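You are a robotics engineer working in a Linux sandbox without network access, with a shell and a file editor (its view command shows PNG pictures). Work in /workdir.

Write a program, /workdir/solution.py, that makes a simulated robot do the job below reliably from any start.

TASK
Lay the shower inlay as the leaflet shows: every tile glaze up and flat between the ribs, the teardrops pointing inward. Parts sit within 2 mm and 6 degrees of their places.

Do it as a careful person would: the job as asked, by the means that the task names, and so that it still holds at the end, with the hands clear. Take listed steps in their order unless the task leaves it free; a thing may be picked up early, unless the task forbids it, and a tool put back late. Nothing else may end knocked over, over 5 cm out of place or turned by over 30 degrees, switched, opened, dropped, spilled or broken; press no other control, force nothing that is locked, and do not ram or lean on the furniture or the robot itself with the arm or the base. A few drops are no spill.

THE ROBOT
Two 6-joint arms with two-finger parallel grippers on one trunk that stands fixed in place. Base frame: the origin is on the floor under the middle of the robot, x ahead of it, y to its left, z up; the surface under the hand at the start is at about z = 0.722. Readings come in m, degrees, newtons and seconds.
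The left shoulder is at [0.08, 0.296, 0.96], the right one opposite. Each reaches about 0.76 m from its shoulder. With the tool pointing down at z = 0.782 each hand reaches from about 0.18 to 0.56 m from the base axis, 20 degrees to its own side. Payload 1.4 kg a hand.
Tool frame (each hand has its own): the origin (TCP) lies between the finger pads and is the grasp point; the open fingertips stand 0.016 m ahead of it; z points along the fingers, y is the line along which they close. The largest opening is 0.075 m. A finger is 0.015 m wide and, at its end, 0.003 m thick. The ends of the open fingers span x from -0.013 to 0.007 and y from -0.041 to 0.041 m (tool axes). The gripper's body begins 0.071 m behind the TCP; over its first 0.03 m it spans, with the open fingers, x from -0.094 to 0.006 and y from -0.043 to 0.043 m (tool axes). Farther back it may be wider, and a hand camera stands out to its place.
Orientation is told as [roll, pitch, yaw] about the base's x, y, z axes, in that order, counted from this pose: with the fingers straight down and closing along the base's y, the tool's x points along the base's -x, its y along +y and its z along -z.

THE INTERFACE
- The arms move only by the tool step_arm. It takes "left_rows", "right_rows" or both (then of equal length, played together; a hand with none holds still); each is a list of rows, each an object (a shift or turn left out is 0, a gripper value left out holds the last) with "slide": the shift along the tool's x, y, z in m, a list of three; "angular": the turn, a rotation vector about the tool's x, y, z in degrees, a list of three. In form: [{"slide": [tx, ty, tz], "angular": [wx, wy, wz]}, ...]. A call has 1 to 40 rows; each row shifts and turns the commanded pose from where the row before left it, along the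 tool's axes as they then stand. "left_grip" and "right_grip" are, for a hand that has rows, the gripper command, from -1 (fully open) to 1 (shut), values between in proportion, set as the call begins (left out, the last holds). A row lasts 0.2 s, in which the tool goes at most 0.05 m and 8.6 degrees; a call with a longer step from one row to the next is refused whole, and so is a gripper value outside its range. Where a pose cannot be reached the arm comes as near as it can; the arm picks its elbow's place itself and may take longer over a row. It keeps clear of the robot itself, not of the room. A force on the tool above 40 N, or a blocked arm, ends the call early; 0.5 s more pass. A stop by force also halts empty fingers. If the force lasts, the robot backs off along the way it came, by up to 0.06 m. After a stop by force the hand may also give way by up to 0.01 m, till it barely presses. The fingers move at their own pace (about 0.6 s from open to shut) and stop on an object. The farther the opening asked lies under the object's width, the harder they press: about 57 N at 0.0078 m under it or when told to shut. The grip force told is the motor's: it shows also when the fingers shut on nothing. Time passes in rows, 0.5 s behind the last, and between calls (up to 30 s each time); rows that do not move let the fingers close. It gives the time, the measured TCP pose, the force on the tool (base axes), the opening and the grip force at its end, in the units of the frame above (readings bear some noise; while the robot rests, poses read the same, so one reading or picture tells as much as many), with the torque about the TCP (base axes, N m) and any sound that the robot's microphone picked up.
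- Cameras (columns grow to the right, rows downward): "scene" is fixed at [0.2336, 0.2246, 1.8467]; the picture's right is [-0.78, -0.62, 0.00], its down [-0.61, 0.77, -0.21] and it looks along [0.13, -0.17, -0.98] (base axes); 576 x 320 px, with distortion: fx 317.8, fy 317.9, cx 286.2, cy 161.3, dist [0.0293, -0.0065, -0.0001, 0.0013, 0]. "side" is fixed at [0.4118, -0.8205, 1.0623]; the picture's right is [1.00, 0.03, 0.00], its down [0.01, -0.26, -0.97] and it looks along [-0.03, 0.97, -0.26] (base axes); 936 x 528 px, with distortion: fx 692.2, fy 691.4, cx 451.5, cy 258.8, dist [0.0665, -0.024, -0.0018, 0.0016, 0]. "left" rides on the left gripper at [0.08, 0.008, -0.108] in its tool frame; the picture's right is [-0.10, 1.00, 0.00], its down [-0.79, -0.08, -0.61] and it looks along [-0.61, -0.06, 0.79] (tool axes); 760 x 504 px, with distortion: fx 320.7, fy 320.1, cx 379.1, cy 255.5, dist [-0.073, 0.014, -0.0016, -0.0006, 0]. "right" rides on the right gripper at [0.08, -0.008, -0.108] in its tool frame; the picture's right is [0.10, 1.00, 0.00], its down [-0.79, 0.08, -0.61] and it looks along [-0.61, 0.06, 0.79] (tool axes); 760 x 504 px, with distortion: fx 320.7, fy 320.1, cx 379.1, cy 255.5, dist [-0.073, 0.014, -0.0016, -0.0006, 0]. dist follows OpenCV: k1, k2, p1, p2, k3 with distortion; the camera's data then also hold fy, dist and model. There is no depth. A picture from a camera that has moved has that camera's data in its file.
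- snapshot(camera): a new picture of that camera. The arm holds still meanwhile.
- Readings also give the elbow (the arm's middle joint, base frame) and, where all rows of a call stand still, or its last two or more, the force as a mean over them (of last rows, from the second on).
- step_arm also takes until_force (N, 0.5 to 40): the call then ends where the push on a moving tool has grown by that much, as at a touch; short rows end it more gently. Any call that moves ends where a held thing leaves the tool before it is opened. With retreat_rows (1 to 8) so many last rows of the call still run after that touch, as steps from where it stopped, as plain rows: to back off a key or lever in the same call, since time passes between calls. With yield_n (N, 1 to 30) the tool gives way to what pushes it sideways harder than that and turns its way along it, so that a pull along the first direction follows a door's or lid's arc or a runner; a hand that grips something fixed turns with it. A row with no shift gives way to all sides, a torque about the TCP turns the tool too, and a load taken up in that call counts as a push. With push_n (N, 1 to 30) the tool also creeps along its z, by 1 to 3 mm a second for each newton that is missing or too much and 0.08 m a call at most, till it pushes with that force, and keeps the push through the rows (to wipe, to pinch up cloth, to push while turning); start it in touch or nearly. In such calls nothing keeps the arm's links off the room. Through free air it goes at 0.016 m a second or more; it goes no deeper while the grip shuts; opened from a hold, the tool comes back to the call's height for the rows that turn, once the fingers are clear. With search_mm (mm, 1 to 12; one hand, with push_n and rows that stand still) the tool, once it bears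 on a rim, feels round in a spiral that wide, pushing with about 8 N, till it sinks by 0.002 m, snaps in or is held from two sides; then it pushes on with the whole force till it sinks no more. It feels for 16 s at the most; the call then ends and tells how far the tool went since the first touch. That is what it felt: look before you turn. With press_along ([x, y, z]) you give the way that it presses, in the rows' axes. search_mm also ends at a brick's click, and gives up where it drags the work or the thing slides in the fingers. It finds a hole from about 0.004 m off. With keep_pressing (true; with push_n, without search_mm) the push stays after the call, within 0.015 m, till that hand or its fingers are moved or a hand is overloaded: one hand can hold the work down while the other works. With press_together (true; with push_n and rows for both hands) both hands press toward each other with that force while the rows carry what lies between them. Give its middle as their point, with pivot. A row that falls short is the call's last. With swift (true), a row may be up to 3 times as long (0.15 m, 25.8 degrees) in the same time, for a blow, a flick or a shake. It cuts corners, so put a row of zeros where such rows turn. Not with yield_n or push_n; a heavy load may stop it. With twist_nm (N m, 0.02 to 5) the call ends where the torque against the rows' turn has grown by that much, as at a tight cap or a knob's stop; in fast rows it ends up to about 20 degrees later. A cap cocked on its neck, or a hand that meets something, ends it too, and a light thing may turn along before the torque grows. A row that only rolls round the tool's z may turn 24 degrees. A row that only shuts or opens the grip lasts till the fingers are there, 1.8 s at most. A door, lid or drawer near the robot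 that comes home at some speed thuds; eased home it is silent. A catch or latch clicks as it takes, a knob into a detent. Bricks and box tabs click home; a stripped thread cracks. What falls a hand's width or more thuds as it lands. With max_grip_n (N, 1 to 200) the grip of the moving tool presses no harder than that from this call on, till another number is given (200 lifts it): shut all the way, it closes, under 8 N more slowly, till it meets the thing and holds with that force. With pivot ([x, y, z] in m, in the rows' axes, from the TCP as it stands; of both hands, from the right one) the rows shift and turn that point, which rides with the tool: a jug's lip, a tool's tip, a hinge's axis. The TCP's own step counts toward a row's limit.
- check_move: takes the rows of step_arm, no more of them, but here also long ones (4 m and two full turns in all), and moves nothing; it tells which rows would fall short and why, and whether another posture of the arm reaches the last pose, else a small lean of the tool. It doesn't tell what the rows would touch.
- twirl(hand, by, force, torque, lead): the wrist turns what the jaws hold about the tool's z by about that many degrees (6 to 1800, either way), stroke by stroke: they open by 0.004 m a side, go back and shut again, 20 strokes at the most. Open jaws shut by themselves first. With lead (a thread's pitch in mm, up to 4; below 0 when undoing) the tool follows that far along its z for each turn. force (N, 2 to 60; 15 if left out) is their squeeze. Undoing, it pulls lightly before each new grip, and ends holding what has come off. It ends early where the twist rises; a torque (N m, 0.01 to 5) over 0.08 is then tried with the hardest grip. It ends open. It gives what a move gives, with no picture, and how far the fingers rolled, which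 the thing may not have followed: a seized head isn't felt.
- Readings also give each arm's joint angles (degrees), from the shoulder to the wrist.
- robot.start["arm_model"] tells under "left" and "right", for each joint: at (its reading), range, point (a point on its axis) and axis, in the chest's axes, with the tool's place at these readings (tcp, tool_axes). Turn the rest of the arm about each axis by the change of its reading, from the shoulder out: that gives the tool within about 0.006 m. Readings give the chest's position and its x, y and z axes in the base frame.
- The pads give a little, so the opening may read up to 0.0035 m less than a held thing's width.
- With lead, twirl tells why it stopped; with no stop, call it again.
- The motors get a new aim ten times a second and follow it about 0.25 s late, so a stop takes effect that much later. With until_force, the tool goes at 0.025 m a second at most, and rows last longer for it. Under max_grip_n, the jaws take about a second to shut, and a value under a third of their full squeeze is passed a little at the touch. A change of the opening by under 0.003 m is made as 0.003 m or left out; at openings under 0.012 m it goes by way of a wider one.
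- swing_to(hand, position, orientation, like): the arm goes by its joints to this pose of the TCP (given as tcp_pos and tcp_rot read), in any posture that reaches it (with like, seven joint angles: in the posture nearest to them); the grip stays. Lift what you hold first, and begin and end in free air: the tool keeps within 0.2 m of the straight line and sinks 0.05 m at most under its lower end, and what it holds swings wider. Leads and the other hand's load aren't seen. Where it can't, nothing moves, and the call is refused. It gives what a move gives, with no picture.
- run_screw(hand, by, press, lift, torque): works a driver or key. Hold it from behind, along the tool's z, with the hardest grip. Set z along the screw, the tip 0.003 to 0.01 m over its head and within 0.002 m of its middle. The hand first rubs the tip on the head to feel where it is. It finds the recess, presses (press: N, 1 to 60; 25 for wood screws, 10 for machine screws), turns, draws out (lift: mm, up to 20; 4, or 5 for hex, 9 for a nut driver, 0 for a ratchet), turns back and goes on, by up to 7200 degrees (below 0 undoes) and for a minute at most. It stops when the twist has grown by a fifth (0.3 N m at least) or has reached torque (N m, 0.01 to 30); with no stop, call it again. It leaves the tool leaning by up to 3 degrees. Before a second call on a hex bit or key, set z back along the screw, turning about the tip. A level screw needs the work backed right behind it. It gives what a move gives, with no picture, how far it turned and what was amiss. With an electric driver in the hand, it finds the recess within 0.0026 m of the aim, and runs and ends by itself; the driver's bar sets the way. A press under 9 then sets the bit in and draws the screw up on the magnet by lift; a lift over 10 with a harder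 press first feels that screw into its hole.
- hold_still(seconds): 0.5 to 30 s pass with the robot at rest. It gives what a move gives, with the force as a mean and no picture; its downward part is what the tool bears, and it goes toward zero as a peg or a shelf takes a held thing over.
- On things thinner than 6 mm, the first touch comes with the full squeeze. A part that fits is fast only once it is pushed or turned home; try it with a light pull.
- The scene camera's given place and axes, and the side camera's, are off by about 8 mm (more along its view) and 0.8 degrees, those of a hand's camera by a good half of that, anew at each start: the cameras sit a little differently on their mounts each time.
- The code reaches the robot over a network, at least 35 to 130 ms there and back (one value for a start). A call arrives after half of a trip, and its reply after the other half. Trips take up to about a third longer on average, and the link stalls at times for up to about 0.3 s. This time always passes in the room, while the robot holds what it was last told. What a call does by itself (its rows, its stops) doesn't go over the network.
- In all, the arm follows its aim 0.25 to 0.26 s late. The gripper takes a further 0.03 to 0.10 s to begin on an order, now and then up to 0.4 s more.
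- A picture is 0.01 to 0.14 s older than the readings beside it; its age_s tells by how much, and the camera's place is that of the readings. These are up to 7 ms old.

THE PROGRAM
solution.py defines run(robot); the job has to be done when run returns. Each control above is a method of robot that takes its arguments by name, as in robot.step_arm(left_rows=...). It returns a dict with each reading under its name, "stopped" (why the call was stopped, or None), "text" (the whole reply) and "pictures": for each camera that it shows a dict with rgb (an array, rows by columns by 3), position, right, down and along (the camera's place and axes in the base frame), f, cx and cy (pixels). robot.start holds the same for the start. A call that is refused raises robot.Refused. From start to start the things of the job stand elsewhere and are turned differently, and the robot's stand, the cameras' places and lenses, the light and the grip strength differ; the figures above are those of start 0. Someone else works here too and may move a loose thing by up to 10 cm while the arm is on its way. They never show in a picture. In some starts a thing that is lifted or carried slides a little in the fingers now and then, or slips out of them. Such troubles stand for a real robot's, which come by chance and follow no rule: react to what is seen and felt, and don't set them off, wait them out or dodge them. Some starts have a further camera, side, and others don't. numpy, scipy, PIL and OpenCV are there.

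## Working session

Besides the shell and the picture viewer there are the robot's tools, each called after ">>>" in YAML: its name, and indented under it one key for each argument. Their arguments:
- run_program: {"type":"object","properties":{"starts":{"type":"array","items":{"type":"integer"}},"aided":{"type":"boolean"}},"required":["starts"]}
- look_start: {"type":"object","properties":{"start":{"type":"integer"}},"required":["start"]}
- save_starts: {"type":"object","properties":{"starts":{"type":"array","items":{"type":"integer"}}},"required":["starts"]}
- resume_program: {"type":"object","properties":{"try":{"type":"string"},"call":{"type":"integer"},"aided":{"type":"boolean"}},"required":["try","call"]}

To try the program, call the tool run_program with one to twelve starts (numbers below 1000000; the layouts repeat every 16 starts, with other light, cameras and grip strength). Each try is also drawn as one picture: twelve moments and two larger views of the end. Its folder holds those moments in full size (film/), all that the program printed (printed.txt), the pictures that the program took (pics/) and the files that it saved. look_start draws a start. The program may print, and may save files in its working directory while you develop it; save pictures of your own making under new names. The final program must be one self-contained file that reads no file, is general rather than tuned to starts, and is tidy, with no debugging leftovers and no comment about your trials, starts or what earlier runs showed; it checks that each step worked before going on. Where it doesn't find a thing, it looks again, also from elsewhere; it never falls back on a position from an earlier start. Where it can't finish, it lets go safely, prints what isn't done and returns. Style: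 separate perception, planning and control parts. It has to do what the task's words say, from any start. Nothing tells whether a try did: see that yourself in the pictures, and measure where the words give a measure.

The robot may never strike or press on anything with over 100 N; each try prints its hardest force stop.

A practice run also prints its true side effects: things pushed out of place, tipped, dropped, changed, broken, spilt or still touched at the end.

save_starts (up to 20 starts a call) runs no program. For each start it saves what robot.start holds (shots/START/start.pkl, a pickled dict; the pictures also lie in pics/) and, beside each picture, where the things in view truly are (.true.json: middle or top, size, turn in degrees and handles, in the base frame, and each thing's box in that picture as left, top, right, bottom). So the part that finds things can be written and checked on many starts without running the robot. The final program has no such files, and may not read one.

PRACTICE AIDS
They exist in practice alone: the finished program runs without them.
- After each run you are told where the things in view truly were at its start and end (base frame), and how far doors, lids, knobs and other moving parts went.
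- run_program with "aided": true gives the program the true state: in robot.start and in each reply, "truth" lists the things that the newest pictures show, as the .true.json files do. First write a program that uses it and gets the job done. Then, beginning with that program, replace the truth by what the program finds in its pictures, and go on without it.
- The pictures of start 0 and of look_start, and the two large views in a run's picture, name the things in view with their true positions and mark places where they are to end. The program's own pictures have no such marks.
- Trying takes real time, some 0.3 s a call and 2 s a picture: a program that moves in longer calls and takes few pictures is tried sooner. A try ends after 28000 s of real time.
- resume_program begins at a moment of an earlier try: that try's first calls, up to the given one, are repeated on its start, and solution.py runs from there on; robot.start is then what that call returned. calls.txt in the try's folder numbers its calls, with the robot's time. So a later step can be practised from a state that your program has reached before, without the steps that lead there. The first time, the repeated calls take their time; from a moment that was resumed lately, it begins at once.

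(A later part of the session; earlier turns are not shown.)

```bash
cd /workdir; cat src/00_head.py src/20_models.py src/45_world.py
```

```text
"""Lay the shower inlay: two strips, twelve octagons and six dots into a ribbed tray.

Perception fits solid models of the fingers, the tray and the tiles to the edges in the
hand cameras' pictures. Planning picks the arm, the grasp and the way. Control steers the
fingertips by what the camera sees, and the job checks every step in a new picture.

Lengths are in metres and angles in radians. A hand's frame has its origin between the
fingertips, x away from its camera, y along the closing line and z up along the fingers.
"""
import itertools
from collections import Counter
from contextlib import suppress

import cv2
import numpy as np
from scipy.optimize import linear_sum_assignment
from scipy.spatial import ConvexHull
from scipy.spatial.transform import Rotation

MM = 1e-3
DEG = np.pi / 180

TABLE = 0.722
BOARD = 12.4 * MM
FLOOR = TABLE + BOARD
PITCH = 57 * MM
RIDGE = 4.15 * MM
RIM = 9.45 * MM
INNER = np.array([101.8, 113.2]) * MM
OUTER = np.array([105.8, 117.6]) * MM
CHANNEL = 94.1 * MM

SIZES = {
    "octagon": np.array([54.0, 54.0, 10.0]) * MM,
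    "dot": np.array([20.8, 20.8, 10.0]) * MM,
    "strip": np.array([225.0, 14.2, 16.0]) * MM,
}
SHAPES = {"green": "strip", "red": "octagon", "white": "octagon", "blue": "octagon",
          "black": "dot", "yellow": "dot"}
# How far down a tile's side its glaze stands out from the body.
GLAZE_BAND = {"green": 1.7 * MM, "red": 1.55 * MM, "white": 0.2 * MM, "blue": 1.7 * MM,
              "black": 1.9 * MM, "yellow": 0.6 * MM}
SYMMETRY = {"octagon": 8, "dot": 4, "strip": 2}
COLOURS = {
    "wood": (165, 140, 100), "board": (150, 145, 135), "rib": (165, 80, 40),
    "brass": (140, 110, 30), "biscuit": (125, 105, 88), "border": (45, 45, 45),
    "bare": (187, 164, 132), "band": (60, 105, 80),
    "green": (60, 110, 80), "red": (170, 62, 48), "white": (205, 200, 185),
    "blue": (42, 72, 125), "black": (45, 43, 40), "yellow": (205, 160, 45),
}
MATERIALS = list(COLOURS)

# The outline of one finger as the hand's camera sees it, with the pad at y = 0.
FINGER = np.array([[49.45, 1.76, 45.7], [13.14, -0.34, 5.1], [0.28, 0.19, 0.0],
                   [-1.21, 2.65, 0.7], [-1.37, 7.55, 28.85], [-1.52, 22.82, 65.6],
                   [-3.37, 24.27, 74.1]]) * MM
WIDEST = 75 * MM


class Trouble(Exception):
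    """A step did not work; the job looks again and tries anew."""


# ======================================================================================
# Perception: models of the things
# ======================================================================================

class Solid:
    """A convex piece of one material."""

    def __init__(self, corners, material, tracked=True):
        self.corners = np.asarray(corners, float)
        self.material = MATERIALS.index(material)
        hull = ConvexHull(self.corners)
        alike = np.abs(hull.equations[:, None] - hull.equations).max(-1) < 1e-6
        first, face = np.unique(alike.argmax(1), return_inverse=True)
        self.planes = hull.equations[first]
        self.edges = [(*self.corners[np.delete(triangle, k)],
                       self.planes[face[i], :3], self.planes[face[j], :3])
                      for i, triangle in enumerate(hull.simplices)
                      for k, j in enumerate(hull.neighbors[i]) if tracked and face[i] < face[j]]


class Model:
    """Solids in one frame, with points spread along their edges."""

    SPACING = 1.25 * MM

    def __init__(self, solids):
        self.solids = solids
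        rows = []
        for index, solid in enumerate(solids):
            for start, end, left, right in solid.edges:
                length = norm(end - start)
                count = int(length / self.SPACING)
                for k in range(count if length > 3 * MM else 0):
                    part = (k + 0.5) / count
                    rows.append([*(start + part * (end - start)), *(end - start) / length,
                                 *left, *right, min(part, 1 - part) * length,
                                 k - count // 2, index, len(rows) - k])
        rows = np.array(rows)
        self.points, self.tangents, self.left, self.right = np.split(rows[:, :12], 4, axis=1)
        self.to_corner = rows[:, 12]
        self.rank, self.solid, self.edge = rows[:, 13:].astype(int).T


def tile_outline(shape, inset=0.0):
    x, y, _ = SIZES[shape] / 2 - inset
    return octagon(2 * x) if shape == "octagon" else rectangle(-x, x, -y, y)


def side_points(shape, count, inset=0.0):
    """So many points along each side of a tile's outline, side by side."""
    corners = tile_outline(shape, inset)
    part = (np.arange(count)[:, None] + 0.5) / count
    return corners[:, None] + part * (np.roll(corners, 1, axis=0) - corners)[:, None]


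def face_grid(shape, step, margin=0.0):
    """Points over a tile's face and a margin round it, and how far inside the outline each lies."""
    x, y, _ = SIZES[shape] / 2 + margin
    points = np.mgrid[-x:x:step, -y:y:step].reshape(2, -1).T
    inside = depth_inside(tile_outline(shape), points)
    return points[inside > -margin], inside[inside > -margin]


def tile_model(kind):
    """The origin is the middle of the underside; a teardrop points along x."""
    shape = SHAPES[kind]
    top = SIZES[shape][2]
    seam = top - GLAZE_BAND[kind]
    return Model([Solid(prism(tile_outline(shape), 0, seam), "biscuit", False),
                  Solid(prism(tile_outline(shape, 0.35 * MM), seam, top), kind)])


def fallen_strip_model():
    """A strip that lies on its side, with its glaze toward y."""
    length, height, width = SIZES["strip"]
    seam = width / 2 - 2.6 * MM
    return Model([Solid(prism(rectangle(-length / 2, length / 2, *span), 0, height), material)
                  for span, material in (((-width / 2, seam), "bare"), ((seam, width / 2), "band"))])


def rib(start, end):
    along = unit(np.subtract(end, start))
    side = np.array([-along[1], along[0]]) * 0.885 * MM
    section = [(-1, 0), (1, 0), (-1, 2.6 * MM), (1, 2.6 * MM), (0, RIDGE)]
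    return Solid([[*(point + k * side), z] for point in (start, end) for k, z in section], "rib")


def tray_border():
    """The outlines of the rim's four bars and of the fixed triangles along it."""
    (u, v), (wide, long), leg = INNER, OUTER, 12.8 * MM
    bars, triangles = [], []
    for s in (-1, 1):
        bars += [rectangle(s * u, s * wide, -long, long), rectangle(-u, u, s * v, s * long)]
        a, b = s * (np.array([1.5, 2]) * PITCH - 1.5 * MM)
        triangles += [[(a, y - leg), (a, y + leg), (a - s * leg, y)] for y in (-PITCH, 0, PITCH)]
        triangles += [[(x - leg, b), (x + leg, b), (x, b - s * leg)] for x in (-PITCH / 2, PITCH / 2)]
        triangles += [[(a, t * b), (a, t * (b - s * leg)), (a - s * leg, t * b)] for t in (-1, 1)]
    return bars, list(np.array(triangles))


def tray_model():
    """The origin is the middle of the pockets' floor; y runs along the long side."""
    solids, seen = [], set()
    cell = octagon(PITCH)
    for i, j, k in itertools.product((-1, 0, 1), (-1.5, -0.5, 0.5, 1.5), range(8)):
        start, end = cell[[k - 1, k]] + np.array([i, j]) * PITCH
        u, v = np.round((start + end) / 2 / PITCH, 2)
        if (u, v) not in seen and abs(u) < 1.5 and abs(v) < 2:
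            seen.add((u, v))
            solids.append(rib(start, end))
    solids += [rib(np.array([u, -2]) * PITCH, np.array([u, 2]) * PITCH) for u in (-1.5, 1.5)]
    for bar in BARS:
        crest = np.clip(bar, -INNER - [2 * MM, 1], INNER + [2 * MM, 1])
        solids.append(Solid(prism(crest, 0.6 * MM, RIM), "brass"))
        if (crest != bar).any():
            solids.append(Solid(prism(crest + np.sign(bar) * [2 * MM, 0], 0, RIM), "brass", False))
    solids += [Solid(prism(triangle, 0, RIM), "border", False) for triangle in TRIANGLES]
    return Model(solids + [Solid(prism(TRAY_OUTLINE, -BOARD, 0), "board", False)])


BARS, TRIANGLES = tray_border()
TRAY_OUTLINE = rectangle(-1, 1, -1, 1) * OUTER
TILE_MODELS = {kind: tile_model(kind) for kind in SHAPES}
FALLEN_STRIP = fallen_strip_model()
TRAY_MODEL = tray_model()


class Body:
    """A model at a pose. The spread (turn, shift) says how far a fit may move it."""

    def __init__(self, model, where, spread=None):
        self.model, self.pose, self.spread = model, where, spread
        self.in_hand = False
        self.score, self.seen = 0.0, 0


class Tile(Body):
    def __init__(self, kind, where, spread=None, fallen=False):
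        super().__init__(FALLEN_STRIP if fallen else TILE_MODELS[kind], where, spread)
        self.kind, self.shape, self.fallen = kind, SHAPES[kind], fallen
        self.length, self.width, self.height = SIZES[self.shape][[0, 2, 1] if fallen else [0, 1, 2]]
        self.symmetry = 1 if kind == "blue" or fallen else SYMMETRY[self.shape]
        self.range = np.inf

    def twin(self, where=None, spread=None):
        return Tile(self.kind, self.pose if where is None else where, spread, self.fallen)

    def on_table(self):
        return self.pose[2, 3] < TABLE + 0.8 * MM

    def top(self):
        return apply(self.pose, prism(tile_outline(self.shape), 0, self.height))[:, 2].max()

    def middle(self):
        return apply(self.pose, (0, 0, self.height / 2))

    def footprint(self):
        return carry_outline(self.pose, tile_outline(self.shape))


def spread(tilt, yaw, across, height):
    """Standard deviations, given in degrees and millimetres."""
    return np.array([tilt * DEG, tilt * DEG, yaw * DEG, across * MM, across * MM, height * MM])


# ======================================================================================
# Perception: what is known of the table
# ======================================================================================

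class Slot:
    """A place in the tray, the kind of tile that the leaflet puts there, and the tile that it has.

    Its state is "empty", "unsure" (not looked at since the tile was touched), "perched" (the
    tile rests on a rib) or "seated".
    """

    def __init__(self, kind, u, v, turn=0.0):
        self.kind, self.local = kind, flat(u, v, 0, turn)
        self.tile, self.state = None, "empty"
        self.nudges = self.failures = 0

    def may_nudge(self):
        return SHAPES[self.kind] != "strip" and self.nudges < 4

    def __str__(self):
        return "{} tile at ({:.0f}, {:.0f}) mm in the tray".format(self.kind, *self.local[:2, 3] / MM)


def leaflet_steps():
    signs = list(itertools.product((1, -1), repeat=2))
    return [
        [Slot("green", s * CHANNEL, 0, 90 * DEG) for s in (1, -1)],
        [Slot("red", 0, s * PITCH / 2) for s in (1, -1)],
        [Slot("white", 0, s * 1.5 * PITCH) for s in (1, -1)]
        + [Slot("white", s * PITCH, t * PITCH / 2) for s, t in signs],
        [Slot("blue", s * PITCH, t * 1.5 * PITCH, np.arctan2(-t, -s)) for s, t in signs],
        [Slot("black", s * PITCH / 2, t * PITCH, 45 * DEG) for s, t in signs]
        + [Slot("yellow", s * PITCH / 2, 0, 45 * DEG) for s in (1, -1)],
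    ]


def share_in_view(view, tile):
    points = side_points(tile.shape, 8)[1::2].reshape(-1, 2)
    points = np.r_[points, points * 0.5]
    return face_tints(view, tile, points)[1].mean()


def sight_range(view, points):
    """The camera's distance from points, counted longer for a slanting sight."""
    sight = view.camera()[:3, 3] - points
    return norm(sight) ** 2 / np.maximum(sight[..., 2], 0.01)


def levelled(where, height=TABLE):
    return flat(*where[:2, 3], height, angles_of(where)[0])


def surprise(forecast, covariance, found):
    change = twist_between(forecast, found)
    return change @ np.linalg.solve(covariance, change)


def overlap(one, other):
    return gap_between(one.footprint(), other.footprint()) < -3 * MM


def agree(bodies):
    """Whether a fair part of these bodies' edges was found in the picture."""
    found = sum(body.score * body.seen for body in bodies)
    return found > max(12, 0.4 * sum(body.seen for body in bodies))


class World:
    """The tray, its slots and the loose tiles, kept up to date from the hands' pictures."""

    LAID = spread(0.2, 0.5, 0.45, 0.15)
    LOOSE = spread(0.15, 2, 3, 0.15)
    ASTRAY = spread(1, 2, 2, 0.6)
    HELD = np.array([0.2 * DEG, 0.4 * DEG, 0.3 * DEG, 2 * MM, 0.3 * MM, 0.4 * MM])
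    SLID = HELD * [2, 5, 1, 1.5, 1, 3]
    FRESH_STRIP = HELD * [1, 1, 1, 1, 1, 5]
    CELLS = np.array([(x, y, TABLE) for x in np.arange(0.2, 0.8, 0.04) for y in np.arange(-0.6, 0.61, 0.04)])
    MOVED = 160

    def __init__(self):
        self.tray, self.tray_lost = None, False
        self.loose, self.mirages, self.handled = [], [], set()
        self.steps = leaflet_steps()
        self.slots = [slot for step in self.steps for slot in step]
        self.doubt = np.zeros(len(self.CELLS))

    def having(self, state):
        return [slot for slot in self.slots if slot.state == state]

    def missing(self):
        """The kinds of which fewer tiles are known than slots are left."""
        wanted = Counter(slot.kind for slot in self.having("empty"))
        return set(wanted - Counter(tile.kind for tile in self.loose))

    def stray(self):
        """The topmost of the wanted tiles that lie on the tray or on something else, or None."""
        kinds = [slot.kind for slot in self.having("empty")]
        strays = [tile for tile in self.loose if tile.kind in kinds and not tile.on_table()]
        return max(strays, key=Tile.top, default=None)

    def farthest(self):
        """The table is free of other things up to this far ahead."""
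        return 0.56 if self.tray is None else self.tray.pose[0, 3] + 0.22

    def expect(self, slot):
        """Note that a tile should now sit in this slot."""
        slot.tile, slot.state = Tile(slot.kind, self.place_of(slot)), "unsure"

    def judge(self, slot, seating):
        """Note what the pictures have shown of a slot; a tile that has been nudged is doubted less."""
        perched, turn = seating.perched(0.02 - 0.05 * slot.nudges), seating.wrong_turn()
        tile = perched or seating.seated[0]
        if seating.is_there() and not turn and (not perched or slot.may_nudge()):
            slot.tile, slot.state = tile, "perched" if perched else "seated"
            return
        slot.tile, slot.state = None, "empty"
        slot.failures += 1
        if seating.is_there():
            self.loose.append(tile.twin(tile.pose @ flat(0, 0, 0, turn)))
        else:
            self.suspect(tile.middle(), 0.05, 5)

    def _add_stray(self, tile):
        """A tile that has only just missed a slot of its kind belongs to that slot; any other is loose."""
        for slot in self.having("empty"):
            twin = tile.twin(turned_like(tile.pose, self.place_of(slot), tile.symmetry))
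            offset = invert(self.place_of(slot)) @ twin.pose
            miss = norm(offset[:2, 3]) + abs(angles_of(offset)[0]) * tile.length / 2
            reach, state = (8 * MM, "perched") if slot.may_nudge() else (1.5 * MM, "unsure")
            if slot.kind == tile.kind and miss < reach and not tile.fallen:
                slot.tile, slot.state = twin, state
                return
        self.loose.append(tile)

    def suspect(self, point, radius, weight=1.0):
        """Note that a tile may lie near this point."""
        self.doubt += weight * np.exp(-0.5 * (norm((self.CELLS - point)[:, :2]) / radius) ** 2)

    def least_known(self):
        """The point round which a missing tile most likely lies; asking again gives another."""
        nearness = np.exp(-0.5 * (norm(self.CELLS[:, None] - self.CELLS) / 0.07) ** 2)
        self.doubt *= np.abs(self.CELLS[:, 0] - self.tray.pose[0, 3] - 0.05) < 0.21
        best = (nearness @ self.doubt).argmax()
        self.doubt *= 1 - 0.5 * nearness[best]
        return self.CELLS[best]

    def place_of(self, slot):
        return self.tray.pose @ slot.local

    def laid(self):
        return [slot.tile for slot in self.slots if slot.tile]

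    def bodies(self):
        return [self.tray] + self.laid() + self.loose

    def find_tray(self, hand):
        """Find the tray wherever it lies; its first sighting sets the frame for both hands.

        The ribs repeat, so a pose's merit is the count of edge points found less those missed.
        """
        view = hand.view()
        start, covariance = view.hand, view.covariance

        def attempt(guess, reaches):
            tray = self.tray or Body(TRAY_MODEL, levelled(guess, FLOOR))
            view.hand = tray.pose @ invert(turned_like(guess, tray.pose, 2)) @ start
            view.covariance, marks = covariance, [tray] + [tile.twin() for tile in self.laid()]
            fit(view, marks, reaches=reaches)
            merit = sum(mark.seen * (2 * mark.score - 1) for mark in marks)
            return merit, start @ invert(view.hand) @ tray.pose

        def best(guesses, reaches):
            return max((attempt(guess, reaches) for guess in guesses), key=lambda result: result[0])

        _, seen = best(guess_trays(view) + ([self.tray.pose] if self.tray else []), (12, 10, 8, 6, 4, 2.5))
        lattice = itertools.product((-PITCH, 0, PITCH), repeat=2)
        merit, seen = best([seen @ shift(u, v) for u, v in lattice], (3, 2))
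        if merit < 480:
            return False
        if self.tray is None:
            self.tray = Body(TRAY_MODEL, levelled(seen, FLOOR))
            self.suspect(seen[:3, 3], 0.3)
        elif surprise(start, covariance, self.tray.pose @ invert(seen) @ start) > self.MOVED:
            self._move_tray(seen)
        attempt(seen, (3, 2))
        hand.calibration.learn(view)
        return True

    def _move_tray(self, seen):
        change = levelled(seen, FLOOR) @ invert(self.tray.pose)
        for body in [self.tray] + self.laid():
            body.pose = change @ body.pose

    def look(self, hand, search=False):
        """Take a picture, and fit the hand, its load and the loose tiles to it."""
        view = hand.view()
        twins = self._locate(view, hand, (7, 5, 3, 2))
        if not view.sure or view.surprise > self.MOVED / 4:
            hand.wait()
            view = hand.view()
            twins = self._locate(view, hand, (7, 5, 3, 2))
        if not view.sure:
            twins = self._locate(view, hand, (16, 12, 9, 6, 4, 2.5))
        moved = view.on_tray and view.surprise > self.MOVED
        if moved:
            self._move_tray(hand.where() @ invert(view.hand) @ self.tray.pose)
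            self._locate(view, hand, (7, 5, 3, 2))
        if view.sure:
            hand.calibration.learn(view)
        self.tray_lost = not view.on_tray and view.bodies[0].seen > 300
        if moved or self.tray_lost:
            raise Trouble("the tray is not where it was")
        if hand.load:
            self._follow_load(view, hand)
        for tile, twin in twins.items():
            tile.score = twin.score * view.sure * (twin.seen >= 8)
            if tile.score > 0.7 and sight_range(view, tile.middle()) < max(tile.range, 0.3):
                tile.pose = levelled(twin.pose) if tile.on_table() else twin.pose
                tile.range = sight_range(view, tile.middle())
        if search:
            self._take_in(view, twins)
        return view

    def _locate(self, view, hand, reaches):
        """Fit the hand to the known things; gives the loose tiles in view with their fitted twins."""
        view.hand, view.covariance = forecast, covariance = hand.where(), hand.calibration.uncertainty()
        marks = [Body(TRAY_MODEL, self.tray.pose)]
        marks += [slot.tile.twin(spread=self.LAID if slot.state == "seated" else self.ASTRAY)
                  for slot in self.slots if slot.tile and share_in_view(view, slot.tile) > 0]
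        twins = {tile: tile.twin(spread=self.LOOSE if tile.on_table() else self.ASTRAY)
                 for tile in self.loose if share_in_view(view, tile) > 0.2}
        view.bodies = bodies = marks + list(twins.values())
        if hand.load:
            hand.load.pose = view.hand @ hand.grip
        fit(view, bodies + [hand.load] * bool(hand.load), reaches=reaches)
        view.sure = agree(bodies)
        view.on_tray = view.sure and agree(marks)
        if not view.sure:
            view.hand, view.covariance = forecast, covariance
        view.surprise = surprise(forecast, covariance, view.hand)
        return twins

    def _follow_load(self, view, hand):
        """Measure how a tile sits in the fingers: at the first look, and again if it has slid."""
        best, bonus = hand.load, 0.12 if hand.grip_seen else -1
        best.pose = view.hand @ hand.grip
        held = self.FRESH_STRIP if best.shape == "strip" and not hand.grip_seen else self.HELD
        for slide, deviation in [(0, held)] + [(slide * MM, self.SLID) for slide in (0, 4, -4, 9, -9)]:
            if best.score + bonus > 0.87:
                break
            twin = self._fit_load(view, best.twin(view.hand @ shift(slide) @ hand.grip, deviation))
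            if twin.seen >= 8 and twin.score > best.score + bonus:
                best, bonus = twin, 0.12 * (deviation is held)
        slide = slide_to_end(view, best) if best.shape == "strip" else None
        if slide and abs(slide) > 2 * MM:
            twin = self._fit_load(view, best.twin(best.pose @ shift(slide), held))
            best = twin if twin.score > best.score + 0.03 else best
        hand.load.pose, hand.load.score = best.pose, best.score
        hand.grip, hand.grip_seen = invert(view.hand) @ best.pose, True

    def _fit_load(self, view, tile):
        tile.in_hand = True
        fit(view, [tile], self.bodies(), reaches=(5, 4, 3, 2, 2, 2), hold_camera=True)
        return tile

    def _take_in(self, view, twins):
        """Drop the tiles that have left their places, and add or renew those that the view shows."""
        shows = [view.is_free(view.pixels_of(self.CELLS + [x, y, 0])) for x, y in circle(0.03, 4)]
        quality = np.clip((0.62 - sight_range(view, self.CELLS)) / 0.25, 0, 1)
        self.doubt *= 1 - 0.85 * np.all(shows, axis=0) * quality
        for tile, twin in twins.items():
            covered = tile.on_table() and (self.missing() & self.handled or self._under_stray(tile))
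            if (tile.score < 0.45 and share_in_view(view, tile) > 0.7
                    and sight_range(view, tile.middle()) < 0.5 and not covered):
                self.lose(tile)
                view.bodies.remove(twin)
        for new in find_tiles(view, self.tray):
            new.pose = levelled(new.pose)
            new.range = sight_range(view, new.middle()) / max(share_in_view(view, new), 0.1)
            rivals = [tile for tile in self.loose if overlap(tile, new)]
            nearer = all(new.range < 1.2 * tile.range and tile.on_table() for tile in rivals)
            if nearer and self._real(view, new):
                self.loose = [tile for tile in self.loose if tile not in rivals] + [new]
                view.bodies = [body for body in view.bodies if body not in map(twins.get, rivals)] + [new]
        for kind in self.missing() & self.handled if view.sure else ():
            places = [self.place_of(slot) for slot in self.having("empty") if slot.kind == kind]
            stray = find_stray(view, kind, places)
            if stray and self._real(view, stray):
                self._add_stray(stray)

    def _under_stray(self, tile):
        return any(overlap(tile, other) for other in self.loose if not other.on_table())

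    def _real(self, view, tile):
        """Whether a find is not a laid tile, the tape on the table's edge, or where the fingers met nothing."""
        top = apply(invert(view.camera()) @ tile.pose, [(0, 0, tile.height)])
        behind = first_hits(solids_of(self.laid(), view.camera()), top[:, :2] / top[:, 2:])[1] < top[:, 2]
        on_edge = tile.shape == "strip" and tile.footprint()[:, 0].max() < self.tray.pose[0, 3] - 0.12
        return not (behind[0] or on_edge or any(norm(tile.middle() - point) < 8 * MM for point in self.mirages))

    def lose(self, tile):
        self.loose = [other for other in self.loose if other is not tile]
        self.suspect(tile.middle(), 0.07, 2)

    def nearest(self, tile, within):
        """The loose tile of the same kind that now lies where this one was, or None."""
        alike = [(norm(other.middle() - tile.middle()), k) for k, other in enumerate(self.loose)
                 if other.kind == tile.kind]
        return self.loose[min(alike)[1]] if alike and min(alike)[0] < within else None

    def obstacles(self, but=None):
        """Outlines and top heights of what stands on the table."""
        parts = [(TRAY_OUTLINE, RIDGE)] + [(outline, RIM) for outline in BARS + TRIANGLES]
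        return ([(carry_outline(self.tray.pose, outline), FLOOR + height) for outline, height in parts]
                + [(tile.footprint(), tile.top()) for tile in self.loose + self.laid() if tile is not but])
```

```bash
cd /workdir; cat src/65_plans.py
```

```text
# ======================================================================================
# Planning: grasps, transfers and drags
# ======================================================================================

DEPTHS = {"octagon": 5 * MM, "dot": 5 * MM, "strip": 6.5 * MM}
RELEASE = 5 * MM
LOWEST = 6 * MM
STRIP_ROLLS = np.array([0, 4, -4, 8, -8, 12, -12, 16, -16]) * DEG
# A fallen strip is let go tilted past its balance; this is its pose then, from the upright one.
RIGHTING = (shift(0, SIZES["strip"][1] / 2, MM) @ pose(attitude(0.0, 0.0, 57 * DEG))
            @ shift(0, SIZES["strip"][2] / 2))


def grasp_pose(shape, face, lean, offset, roll, opening, depth):
    """The hand in the tile's frame, with the part of the pads that touches centred on it."""
    _, width, height = SIZES[shape]
    bearing = depth * (1 / np.tan(max(21 * DEG + lean, 21 * DEG)) - np.tan(lean)) / 3
    bearing += 2 * MM * max(-lean / (21 * DEG), 0)
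    sine, cosine = abs(np.sin(roll)), np.cos(roll)
    wanted = depth * (1 - cosine) + width / 2 * sine
    possible = (height - depth - (opening / 2 + 3 * MM) * sine - 1.2 * MM) / cosine
    middle = flat(0, 0, 0, face * 2 * np.pi / SYMMETRY[shape]) @ shift(-offset - bearing, 0, height - depth)
    return middle @ pose(attitude(0.0, 0.0, roll)) @ pose(attitude(0.0, lean), (0, 0, -min(wanted, possible)))


class Grasps:
    """The ways to take a tile of one shape, by style, face and hold.

    The hold (lean and offset) lasts till the tile is set down. The style (roll, opening and
    depth) matters only for taking it, as the tile turns flush with the pads. After a steep
    roll or on a shallow grasp a strip does so only in part, which is too rough to lay it with.
    """

    def __init__(self, shape):
        width, depth = SIZES[shape][1], DEPTHS[shape]
        if shape == "strip":
            offsets = np.array([45, 60, 75, 90]) * MM
            styles = [(roll * DEG, width + play * MM, depth, (roll / 14) ** 2 + (13 - play) / 10)
                      for roll in (0, 8, -8, 15, -15, 21, -21, 26, -26) for play in (13, 9)]
            styles += [(roll * DEG, width + 13 * MM, 4 * MM, 5.0) for roll in (0, 10, -10, 20, -20)]
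        else:
            offsets = [0.0]
            styles = [(0.0, width + play * MM, part * depth, (13 - play) / 12 + 5 * (1 - part))
                      for play in (13, 7) for part in (1, 0.65)]
        holds = list(itertools.product(np.arange(-15, 41, 5) * DEG, offsets))
        self.poses = np.array([[[grasp_pose(shape, face, *hold, *style[:3]) for hold in holds]
                                for face in range(SYMMETRY[shape])] for style in styles])
        rolls, self.openings, depths, self.style_costs = np.array(styles).T
        self.rough = (np.abs(rolls) > 18 * DEG) | (depths < depth) & (shape == "strip")
        best, breadth = np.array((-5, 16) if shape == "strip" else (-12, 35)) * DEG
        self.hold_costs = np.array([((lean - best) / breadth) ** 2 + (offset / 0.08) ** 4
                                    for lean, offset in holds])


GRASPS = {shape: Grasps(shape) for shape in SIZES}


def settled_grip(hand_pose, tile, grasp):
    """The tile's pose in the hand once the pads have centred it and turned it flush."""
    face = attitude(angles_of(grasp)[0])[:, 1]
    grip = invert(hand_pose) @ tile.pose
    normal = grip[:3, :3] @ face
    spot = grasp[:3, 3] - face * (grasp[:3, 3] @ face)
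    edges = apply(grip, [[*(spot + side * face * tile.width / 2)[:2], tile.height] for side in (-1, 1)])
    turn = Rotation.from_rotvec(np.cross(normal, (0, 1, 0)) / np.sqrt(normal[1])).as_matrix()
    grip = about(edges[edges[:, 2].argmin()], pose(turn)) @ grip
    grip[1, 3] = 0
    return grip


class Stage:
    """A pose on a tile's way down, and how near a point of the tile has to come to its place.

    The limits are in millimetres along, across, below and above, and in degrees of tilt and yaw.
    The leeway is the height over the pose that will do once the hand rests on something. A
    stage may begin with a push into a corner; while cornered, the point is not steered sideways.
    """

    def __init__(self, where, limits, point=(0, 0, 0), leeway=0.0):
        self.pose, self.point, self.leeway = where, shift(*point), leeway
        self.limits = np.array(limits) * [MM, MM, MM, MM, DEG, DEG]
        self.axes = attitude(angles_of(where)[0])
        self.push, self.cornered = None, False

    def astray(self, where, slack=1.0):
        miss = ((self.pose - where) @ self.point)[:3, 3] @ self.axes
        return norm(miss[:2] / self.limits[:2]) > slack

    def correction(self, where, slack, resting):
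        """The change of pose that brings a tile nearer, or None if it is near enough."""
        here, limits = where @ self.point, self.limits * slack
        error = twist_between(here, self.pose @ self.point)
        tilt, level = norm(error[:2]), -max(limits[3], self.leeway * resting) < error[5] < limits[2]
        if level and not self.astray(where, slack) and tilt < limits[4] and abs(error[2]) < limits[5]:
            return None
        error *= np.repeat((tilt > 0.55 * self.limits[4], 1, not self.cornered, not level), (2, 1, 2, 1))
        error *= np.where(np.abs(error) > np.repeat((DEG, 2 * MM), 3), 0.95, 0.7)
        return displace(here, error) @ invert(here)


def strip_stages(hand, goal, tray):
    """A strip's near end dips into the channel and is pushed into its corner; then it comes level.

    The more slanting the camera's sight of that end is, the farther from the corner it dips in.
    """
    end = np.sign(invert(hand.grip)[0, 3])
    inward = np.sign((invert(goal) @ tray.pose)[1, 3])
    rolled = goal @ pose(attitude(0.0, 0.0, STRIP_ROLLS))
    margins = hand.margin(raised(rolled, 0.02) @ invert(hand.grip))
    roll = STRIP_ROLLS[np.argmax(np.minimum(margins, 7 * DEG))]
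    tip = np.array([end * hand.load.length / 2, 0, 0])
    sight = (invert(hand.grip) @ hand.mount)[:3, 3] - tip
    gap = 4 + 4 * np.clip(end * sight[0] / sight[2], 0, 1)

    def stage(height, back, aside, pitch, limits):
        turn = about(tip, pose(attitude(0.0, -end * pitch * DEG) @ attitude(0.0, 0.0, roll)))
        lift = height * MM + hand.load.width / 2 * abs(np.sin(roll))
        where = goal @ shift(-end * back * MM, inward * aside * MM, lift) @ turn
        return Stage(where, limits, tip, RIM - 2.5 * MM - lift)

    hover = stage(13, gap, 1.3, 4, (2, 0.9, 1.5, 3, 1.4, 0.4))
    dip = stage(3.5, gap, 1.0, 4, (2.5, 1.4, 2.5, 1.5, 1.4, 0.5))
    home = stage(3, -0.7, -0.4, 3.5, (3.8, 2.2, 3.5, 2.5, 1.6, 0.35))
    level = stage(1.2, -0.7, -0.4, 0, (4.2, 2.4, 2.5, 1.6, 1.2, 0.5))
    home.push = goal[:3, :3] @ [end * (gap + 4), -inward * 4, 0] * MM
    home.cornered = level.cornered = True
    return [hover, dip, home, level]


def descent(hand, plan, world):
    """The stages by which the tile in a hand comes down to where it is let go."""
    tile = hand.load
    if plan.slot is None:
        return [Stage(raised(plan.goal, 1.5 * MM), (4, 4, 1.5, 1.5, 2.5, 4), leeway=6 * MM)]
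    goal = turned_like(world.place_of(plan.slot), plan.goal, tile.symmetry)
    if tile.shape == "strip":
        return strip_stages(hand, goal, world.tray)
    heights = np.arange(LOWEST, 13 * MM, 0.25 * MM)
    hands = np.array([raised(goal, height) for height in heights]) @ invert(hand.grip)
    gaps = clearance(hands, hand_points(tile.width + RELEASE), world.obstacles())
    height = heights[np.argmax(np.minimum(gaps, 1.5 * MM))]
    return [Stage(raised(goal, 14 * MM), (1.5, 1.5, 2.5, 4, 1.8, 2)),
            Stage(raised(goal, height), (0.55, 0.55, 1.2, 2, 1.8, 1.2))]


def drag_spot(tile, along, direction):
    """Where to press on a tile so that it does not tip; a strip is drawn sideways by its back edge."""
    heading = direction @ tile.pose[:2, :2]
    if tile.shape != "strip":
        return np.r_[heading * (tile.width / 2 - 14 * MM), tile.height]
    hooked = abs(heading[1]) > 0.3
    return np.array([along, -np.sign(heading[1]) * hooked * (tile.width / 2 + 3 * MM), tile.height])


def dragged(tile, spot, step):
    """Where a tile comes when a fingertip that rests at a spot on it takes a small step."""
    arm = tile.pose[:2, :2] @ spot[:2]
    turn = (arm[0] * step[1] - arm[1] * step[0]) / ((tile.length / 3.7) ** 2 + arm @ arm)
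    return tile.twin(shift(*step) @ about(apply(tile.pose, spot), flat(0, 0, 0, turn)) @ tile.pose)


class Transfer:
    """A hand takes a tile by a grasp and sets it down at a goal, in a slot or on the table."""

    def __init__(self, cost=np.inf, hand=None, tile=None, grasp=None, opening=None, goal=None):
        self.cost, self.hand, self.tile = cost, hand, tile
        self.grasp, self.opening, self.goal = grasp, opening, goal
        self.slot = self.end = None


class Drag:
    """A hand presses its shut fingertips on a tile and draws it along a way."""

    def __init__(self, cost=np.inf, hand=None, tile=None, contact=None, way=None, press=None):
        self.cost, self.hand, self.tile = cost, hand, tile
        self.contact, self.way, self.press = contact, way, press
        self.slot, self.end = None, tile


def cheapest(plans):
    return min(plans, key=lambda plan: plan.cost, default=Transfer())


class Planner:
    """Chooses the next tile, the hand and the way, for the world as it is now."""

    EASY = 4.0
    DETOUR = 1.5

    def __init__(self, world, hands):
        self.world, self.hands = world, hands
        self.random = np.random.default_rng(0)
        self.whim = 0.0

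    def choose(self, slots):
        """The next thing to do toward filling these slots; its cost is infinite if there is none."""
        for slot in self.world.having("perched"):
            plan = self.nudge(slot)
            if np.isfinite(plan.cost):
                return plan
        stray, kinds = self.world.stray(), [slot.kind for slot in slots if slot.state == "empty"]
        tiles = [stray] if stray else [tile for tile in self.world.loose if tile.kind in kinds]
        slots = [slot for slot in self.world.having("empty") if slot.kind in [tile.kind for tile in tiles]]
        if not slots:
            return Transfer()
        places = [self.places(slot.kind, self.world.place_of(slot), stray) for slot in slots]
        table = [[self.transfer(tile, picks, *place)
                  if tile.kind == slot.kind and tile.kind in kinds and not tile.fallen
                  else Transfer() for slot, place in zip(slots, places)]
                 for tile, picks in zip(tiles, map(self.picks, tiles))]
        costs = np.array([[min(plan.cost, 50 + 50 * (tile.kind != slot.kind))
                           + 0.3 * norm(tile.middle() - self.world.place_of(slot)[:3, 3])
                           + 10 * min(slot.failures, 3)
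                           for slot, plan in zip(slots, row)] for tile, row in zip(tiles, table)])
        pairs = sorted(zip(*linear_sum_assignment(costs)), key=lambda pair: costs[pair])
        for i, j in pairs:
            plan = table[i][j]
            plan.slot = slots[j]
            if plan.cost > self.EASY and tiles[i].kind == slots[j].kind:
                plan = cheapest([plan, self.drag(tiles[i], places[j]), self.restage(tiles[i], places[j])])
            if np.isfinite(plan.cost):
                return plan
        return self.shove(stray) if stray else self.make_room(tiles[pairs[0][0]])

    def pose_costs(self, hand, hands, opening, obstacles, room):
        """What it costs to work at each pose: infinite out of reach or too near an obstacle."""
        costs = np.full(hands.shape[:-2], np.inf)
        chance = hand.arm.stretch(hands) < 0.03
        hands = hands[chance]
        if len(hands):
            readings = hand.calibration.to_read(hands)
            margin = np.minimum(hand.arm.margin(readings), hand.arm.margin(raised(readings, 0.04)) + 3 * DEG)
            gap, trunk = clearance(hands, hand_points(opening), obstacles), trunk_clearance(readings)
            cost = (np.maximum(1 - margin / (20 * DEG), 0) ** 2 * 1.5 + np.maximum(0.02 - trunk, 0) * 100
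                    + np.maximum(room + 2 * MM - gap, 0) / (4 * MM)
                    + self.whim * self.random.random(len(hands)))
            fits = (margin > 3 * DEG) & (gap > room) & (trunk > 3 * MM)
            fits &= jut(hands) < np.maximum(self.world.farthest(), hands[:, 0, 3] + 0.03)
            costs[chance] = np.where(fits, cost, np.inf)
        return costs

    def picks(self, tile, but=None, rough=False):
        """For each hand, by face and hold: the cost and the style of the best way to take a tile."""
        grasps, obstacles = GRASPS[tile.shape], self.world.obstacles(but or tile)
        results = []
        for hand in self.hands:
            costs = np.full(grasps.poses.shape[:3], np.inf)
            for opening in set(grasps.openings):
                styles = (grasps.openings == opening) & (rough | ~grasps.rough)
                hands = tile.pose @ grasps.poses[styles]
                costs[styles] = self.pose_costs(hand, hands, opening, obstacles, 1.8 * MM)
                if not tile.on_table():
                    costs[styles] += self.pose_costs(hand, hands, tile.width, obstacles, MM) / 4
            costs += grasps.style_costs[:, None, None] + norm(tile.pose[:2, 3] - hand.arm.base[:2])
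            results.append((costs.min(0), costs.argmin(0)))
        return results

    def places(self, kind, goal, but=None):
        """The goal and, for each hand, by face and hold: the cost of setting a tile down there."""
        shape, in_tray = SHAPES[kind], goal[2, 3] > FLOOR - MM
        rolls = STRIP_ROLLS if shape == "strip" and in_tray else np.zeros(1)
        above = raised(goal, (LOWEST + 2 * MM) * in_tray) @ pose(attitude(0.0, 0.0, rolls))
        hands, obstacles = above[:, None, None] @ GRASPS[shape].poses[0], self.world.obstacles(but)
        extra = (rolls[:, None, None] / (8 * DEG)) ** 2 + GRASPS[shape].hold_costs * (1 if in_tray else 0.1)
        return goal, [(self.pose_costs(hand, hands, SIZES[shape][1] + RELEASE, obstacles, MM) + extra).min(0)
                      for hand in self.hands]

    def transfer(self, tile, picks, goal, places):
        """The best way, over both hands and the turns at which the tile looks the same."""
        grasps, count, plans = GRASPS[tile.shape], SYMMETRY[tile.shape], []
        for turn in range(tile.symmetry):
            turned = goal @ flat(0, 0, 0, turn * 2 * np.pi / count)
            swing = abs(angles_of(invert(tile.pose) @ turned)[0])
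            for hand, (taking, styles), setting in zip(self.hands, picks, places):
                total = taking + np.roll(setting, -turn, axis=0) + 0.2 * swing
                index = np.unravel_index(total.argmin(), total.shape)
                style = styles[index]
                plans.append(Transfer(total[index], hand, tile, grasps.poses[style][index],
                                      grasps.openings[style], turned))
        return cheapest(plans)

    def free_places(self, tile):
        """Poses on the table beside the tray where the tile would have room, the nearest first."""
        centre, others = self.world.tray.pose[:2, 3], self.world.obstacles(tile)
        offsets = itertools.product(np.arange(-0.08, 0.17, 0.03), np.arange(-0.54, 0.55, 0.03))
        for point in centre + sorted(offsets, key=lambda offset: norm(np.array(offset))):
            for yaw in np.arange(8 if tile.shape == "strip" or tile.kind == "blue" else 1) * 45 * DEG:
                there = Tile(tile.kind, flat(*point, TABLE, yaw))
                outline = there.footprint()
                if (outline[:, 0].min() > centre[0] - 0.12 and np.abs(outline[:, 1]).max() < 0.56
                        and all(gap_between(outline, other) > 0.02 for other, _ in others)):
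                    yield there

    def restage(self, tile, place, away_from=None):
        """Carry a tile to a free place from which it is easier to lay."""
        picks, plans = self.picks(tile, rough=True), []
        if min(costs.min() for costs, _ in picks) == np.inf:
            return Transfer()
        spots = (there for there in self.free_places(tile)
                 if away_from is None or gap_between(there.footprint(), away_from.footprint()) > 0.08)
        for there in itertools.islice(spots, 240):
            goal = there.pose @ RIGHTING if tile.fallen else there.pose
            plan = self.transfer(tile, picks, *self.places(tile.kind, goal, tile))
            if np.isfinite(plan.cost):
                then = self.transfer(there, self.picks(there, tile), *place).cost
                plan.cost += self.DETOUR + (then if tile.on_table() and not tile.fallen else min(then, 20))
                plan.end = there
                plans.append(plan)
            if len(plans) == 40:
                break
        return cheapest(plans)

    def aside(self, hand):
        """Set the tile in a hand down on the nearest free place that the hand reaches well."""
        tile, obstacles, plans = hand.load, self.world.obstacles(), []
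        turns = pose(attitude(np.arange(8 if tile.shape != "strip" else 1) * 45 * DEG))
        for there in itertools.islice(self.free_places(tile), 400):
            goals = there.pose @ turns
            hands = raised(goals, MM) @ invert(hand.grip)
            costs = self.pose_costs(hand, hands, tile.width + RELEASE, obstacles, MM)
            goal = goals[costs.argmin()]
            plans.append(Transfer(costs.min() + 3 * norm((goal - tile.pose)[:2, 3]), hand, tile, goal=goal))
            plans[-1].end = tile.twin(goal)
        return cheapest(plans)

    def make_room(self, stuck):
        """Carry off the nearest neighbour of a tile that can be neither taken nor dragged."""
        others = [tile for tile in self.world.loose if tile is not stuck]
        for tile in sorted(others, key=lambda tile: gap_between(tile.footprint(), stuck.footprint()))[:4]:
            slots = [slot for slot in self.world.slots if slot.kind == tile.kind]
            slot = min(slots, key=lambda slot: slot.state != "empty")
            plan = self.restage(tile, self.places(tile.kind, self.world.place_of(slot)), stuck)
            if np.isfinite(plan.cost):
                return plan
        return Transfer()

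    def contact(self, tile, spot, way):
        """The best drag with the fingertips at this spot of a tile, by the hand's poses alone."""
        yaws, leans, rolls = np.array(list(itertools.product(
            range(-105, 106, 15), range(-10, 31, 10), (0, 15, -15, 30, -30, 40, -40, 48, -48, 55, -55)))).T * DEG
        point, obstacles, plans = apply(tile.pose, spot), self.world.obstacles(tile), []
        press = (7 if abs(spot[1]) > tile.width / 2 else 4) * MM
        for hand in self.hands:
            out = point[:2] - hand.arm.base[:2]
            turns = attitude(np.arctan2(out[1], out[0]) + yaws, leans, rolls)
            lowest = np.outer(-np.sign(rolls), [0, 2.7 * MM, 0])
            hands = pose(turns, point - np.einsum("nij,nj->ni", turns, lowest))
            costs = (leans ** 2 + rolls ** 2) * 1.5 + 0.1 * np.abs(yaws) + norm(out)
            for there in (hands, shift(*way) @ hands):
                costs += self.pose_costs(hand, raised(there, 4 * MM), 0, obstacles, 2 * MM) / 2
            plans.append(Drag(costs.min(), hand, tile, hands[costs.argmin()], way, press))
        return cheapest(plans)

    def nudge(self, slot):
        """Draw a tile that has come to rest on a rib into its pocket, by a spot that has far to go."""
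        tile = slot.tile
        spots = circle(0.2, 16) * [tile.length, tile.width]
        points = carry_outline(tile.pose, spots)
        ways = carry_outline(self.world.place_of(slot), spots) - points
        best = np.argmax(norm(ways) - 0.2 * ((points - tile.pose[:2, 3]) * unit(ways)).sum(1))
        plan = self.contact(tile, np.r_[spots[best], tile.height], ways[best] + 2 * MM * unit(ways[best]))
        plan.slot, plan.press = slot, (2.5 + slot.nudges) * MM
        return plan

    def shove(self, tile):
        """Draw a tile that cannot be taken where it lies some way, best onto what it leans on."""
        plans = []
        for direction in circle(1, 12):
            spot = drag_spot(tile, self.random.uniform(-0.04, 0.04), direction)
            plan = self.contact(tile, spot, 0.02 * direction)
            plan.cost += 6 * np.clip(direction @ tile.pose[:2, 2], -0.2, 0.2) + 4 * self.random.random()
            plans.append(plan)
        return cheapest(plans)

    def shortfall(self, tile):
        """By about how far a tile lies beyond an easy grasp."""
        spots = apply(tile.pose, np.outer(np.linspace(-1, 1, 5) * (tile.length - tile.width) / 3, (1, 0, 0)))
        outs = np.array([spots[:, :2] - hand.arm.base[:2] for hand in self.hands])
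        return (norm(outs) - 0.56 - 0.04 * np.abs(unit(outs) @ tile.pose[:2, 0])).min()

    def slides(self, tile, spot, direction):
        """The ways that a tile can be dragged in this direction, each with where it ends."""
        centre = self.world.tray.pose[0, 3]
        others = [(other, min(gap_between(tile.footprint(), other), 6 * MM))
                  for other, _ in self.world.obstacles(tile)]
        start, ends = tile.footprint(), []
        for count in range(1, 10):
            tile = dragged(tile, spot, 0.01 * direction)
            outline = tile.footprint()
            if (outline[:, 0].min() < min(start[:, 0].min(), centre - 0.12)
                    or outline[:, 0].max() > max(start[:, 0].max() + 0.012, centre + 0.22)
                    or np.abs(outline[:, 1]).max() > max(np.abs(start[:, 1]).max(), 0.47)
                    or any(gap_between(outline, other) < least for other, least in others)):
                break
            ends.append((0.01 * count * direction, tile))
        return ends[::-2]

    def drag(self, tile, place):
        """Drag a tile to where it is easier to take, or at least nearer."""
        options, now = [], self.shortfall(tile)
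        alongs = np.array([-100, -55, 0, 55, 100]) * MM if tile.shape == "strip" else [0]
        for along, direction in itertools.product(alongs if tile.on_table() else [], circle(1, 12)):
            spot = drag_spot(tile, along, direction)
            for way, there in self.slides(tile, spot, direction):
                if self.shortfall(there) < max(now - 8 * MM, 0):
                    options.append((self.shortfall(there), spot, way, there))
        plans = []
        for short, spot, way, there in sorted(options, key=lambda option: option[0])[:80]:
            plan = self.contact(tile, spot, way)
            if np.isfinite(plan.cost):
                plan.end, then = there, self.transfer(there, self.picks(there, tile), *place).cost
                plan.cost = (2 * self.DETOUR + 0.3 * plan.cost + 5 * norm(way)
                             + min(then, 20 + 100 * max(short, 0)))
                plans.append(plan)
        return cheapest(plans)

    def viewpoint(self, hand, point, distance, yaw, lean=0.0):
        return viewpoint(hand, point, distance, yaw, lean, self.world.farthest())

    def lookout(self):
        """A hand and a pose that show the part of the table that is known least."""
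        point = self.world.least_known()
        hand = min(self.hands, key=lambda hand: norm(point[:2] - hand.arm.base[:2]) + 0.08 * hand.parked)
        out = point[:2] - hand.arm.base[:2]
        yaw = np.arctan2(out[1], out[0]) + self.random.uniform(-70, 70) * DEG
        distance = self.random.uniform(0.2, 0.26) if self.world.handled else 0.29
        return hand, self.viewpoint(hand, point, distance, yaw, -5 * DEG)
```

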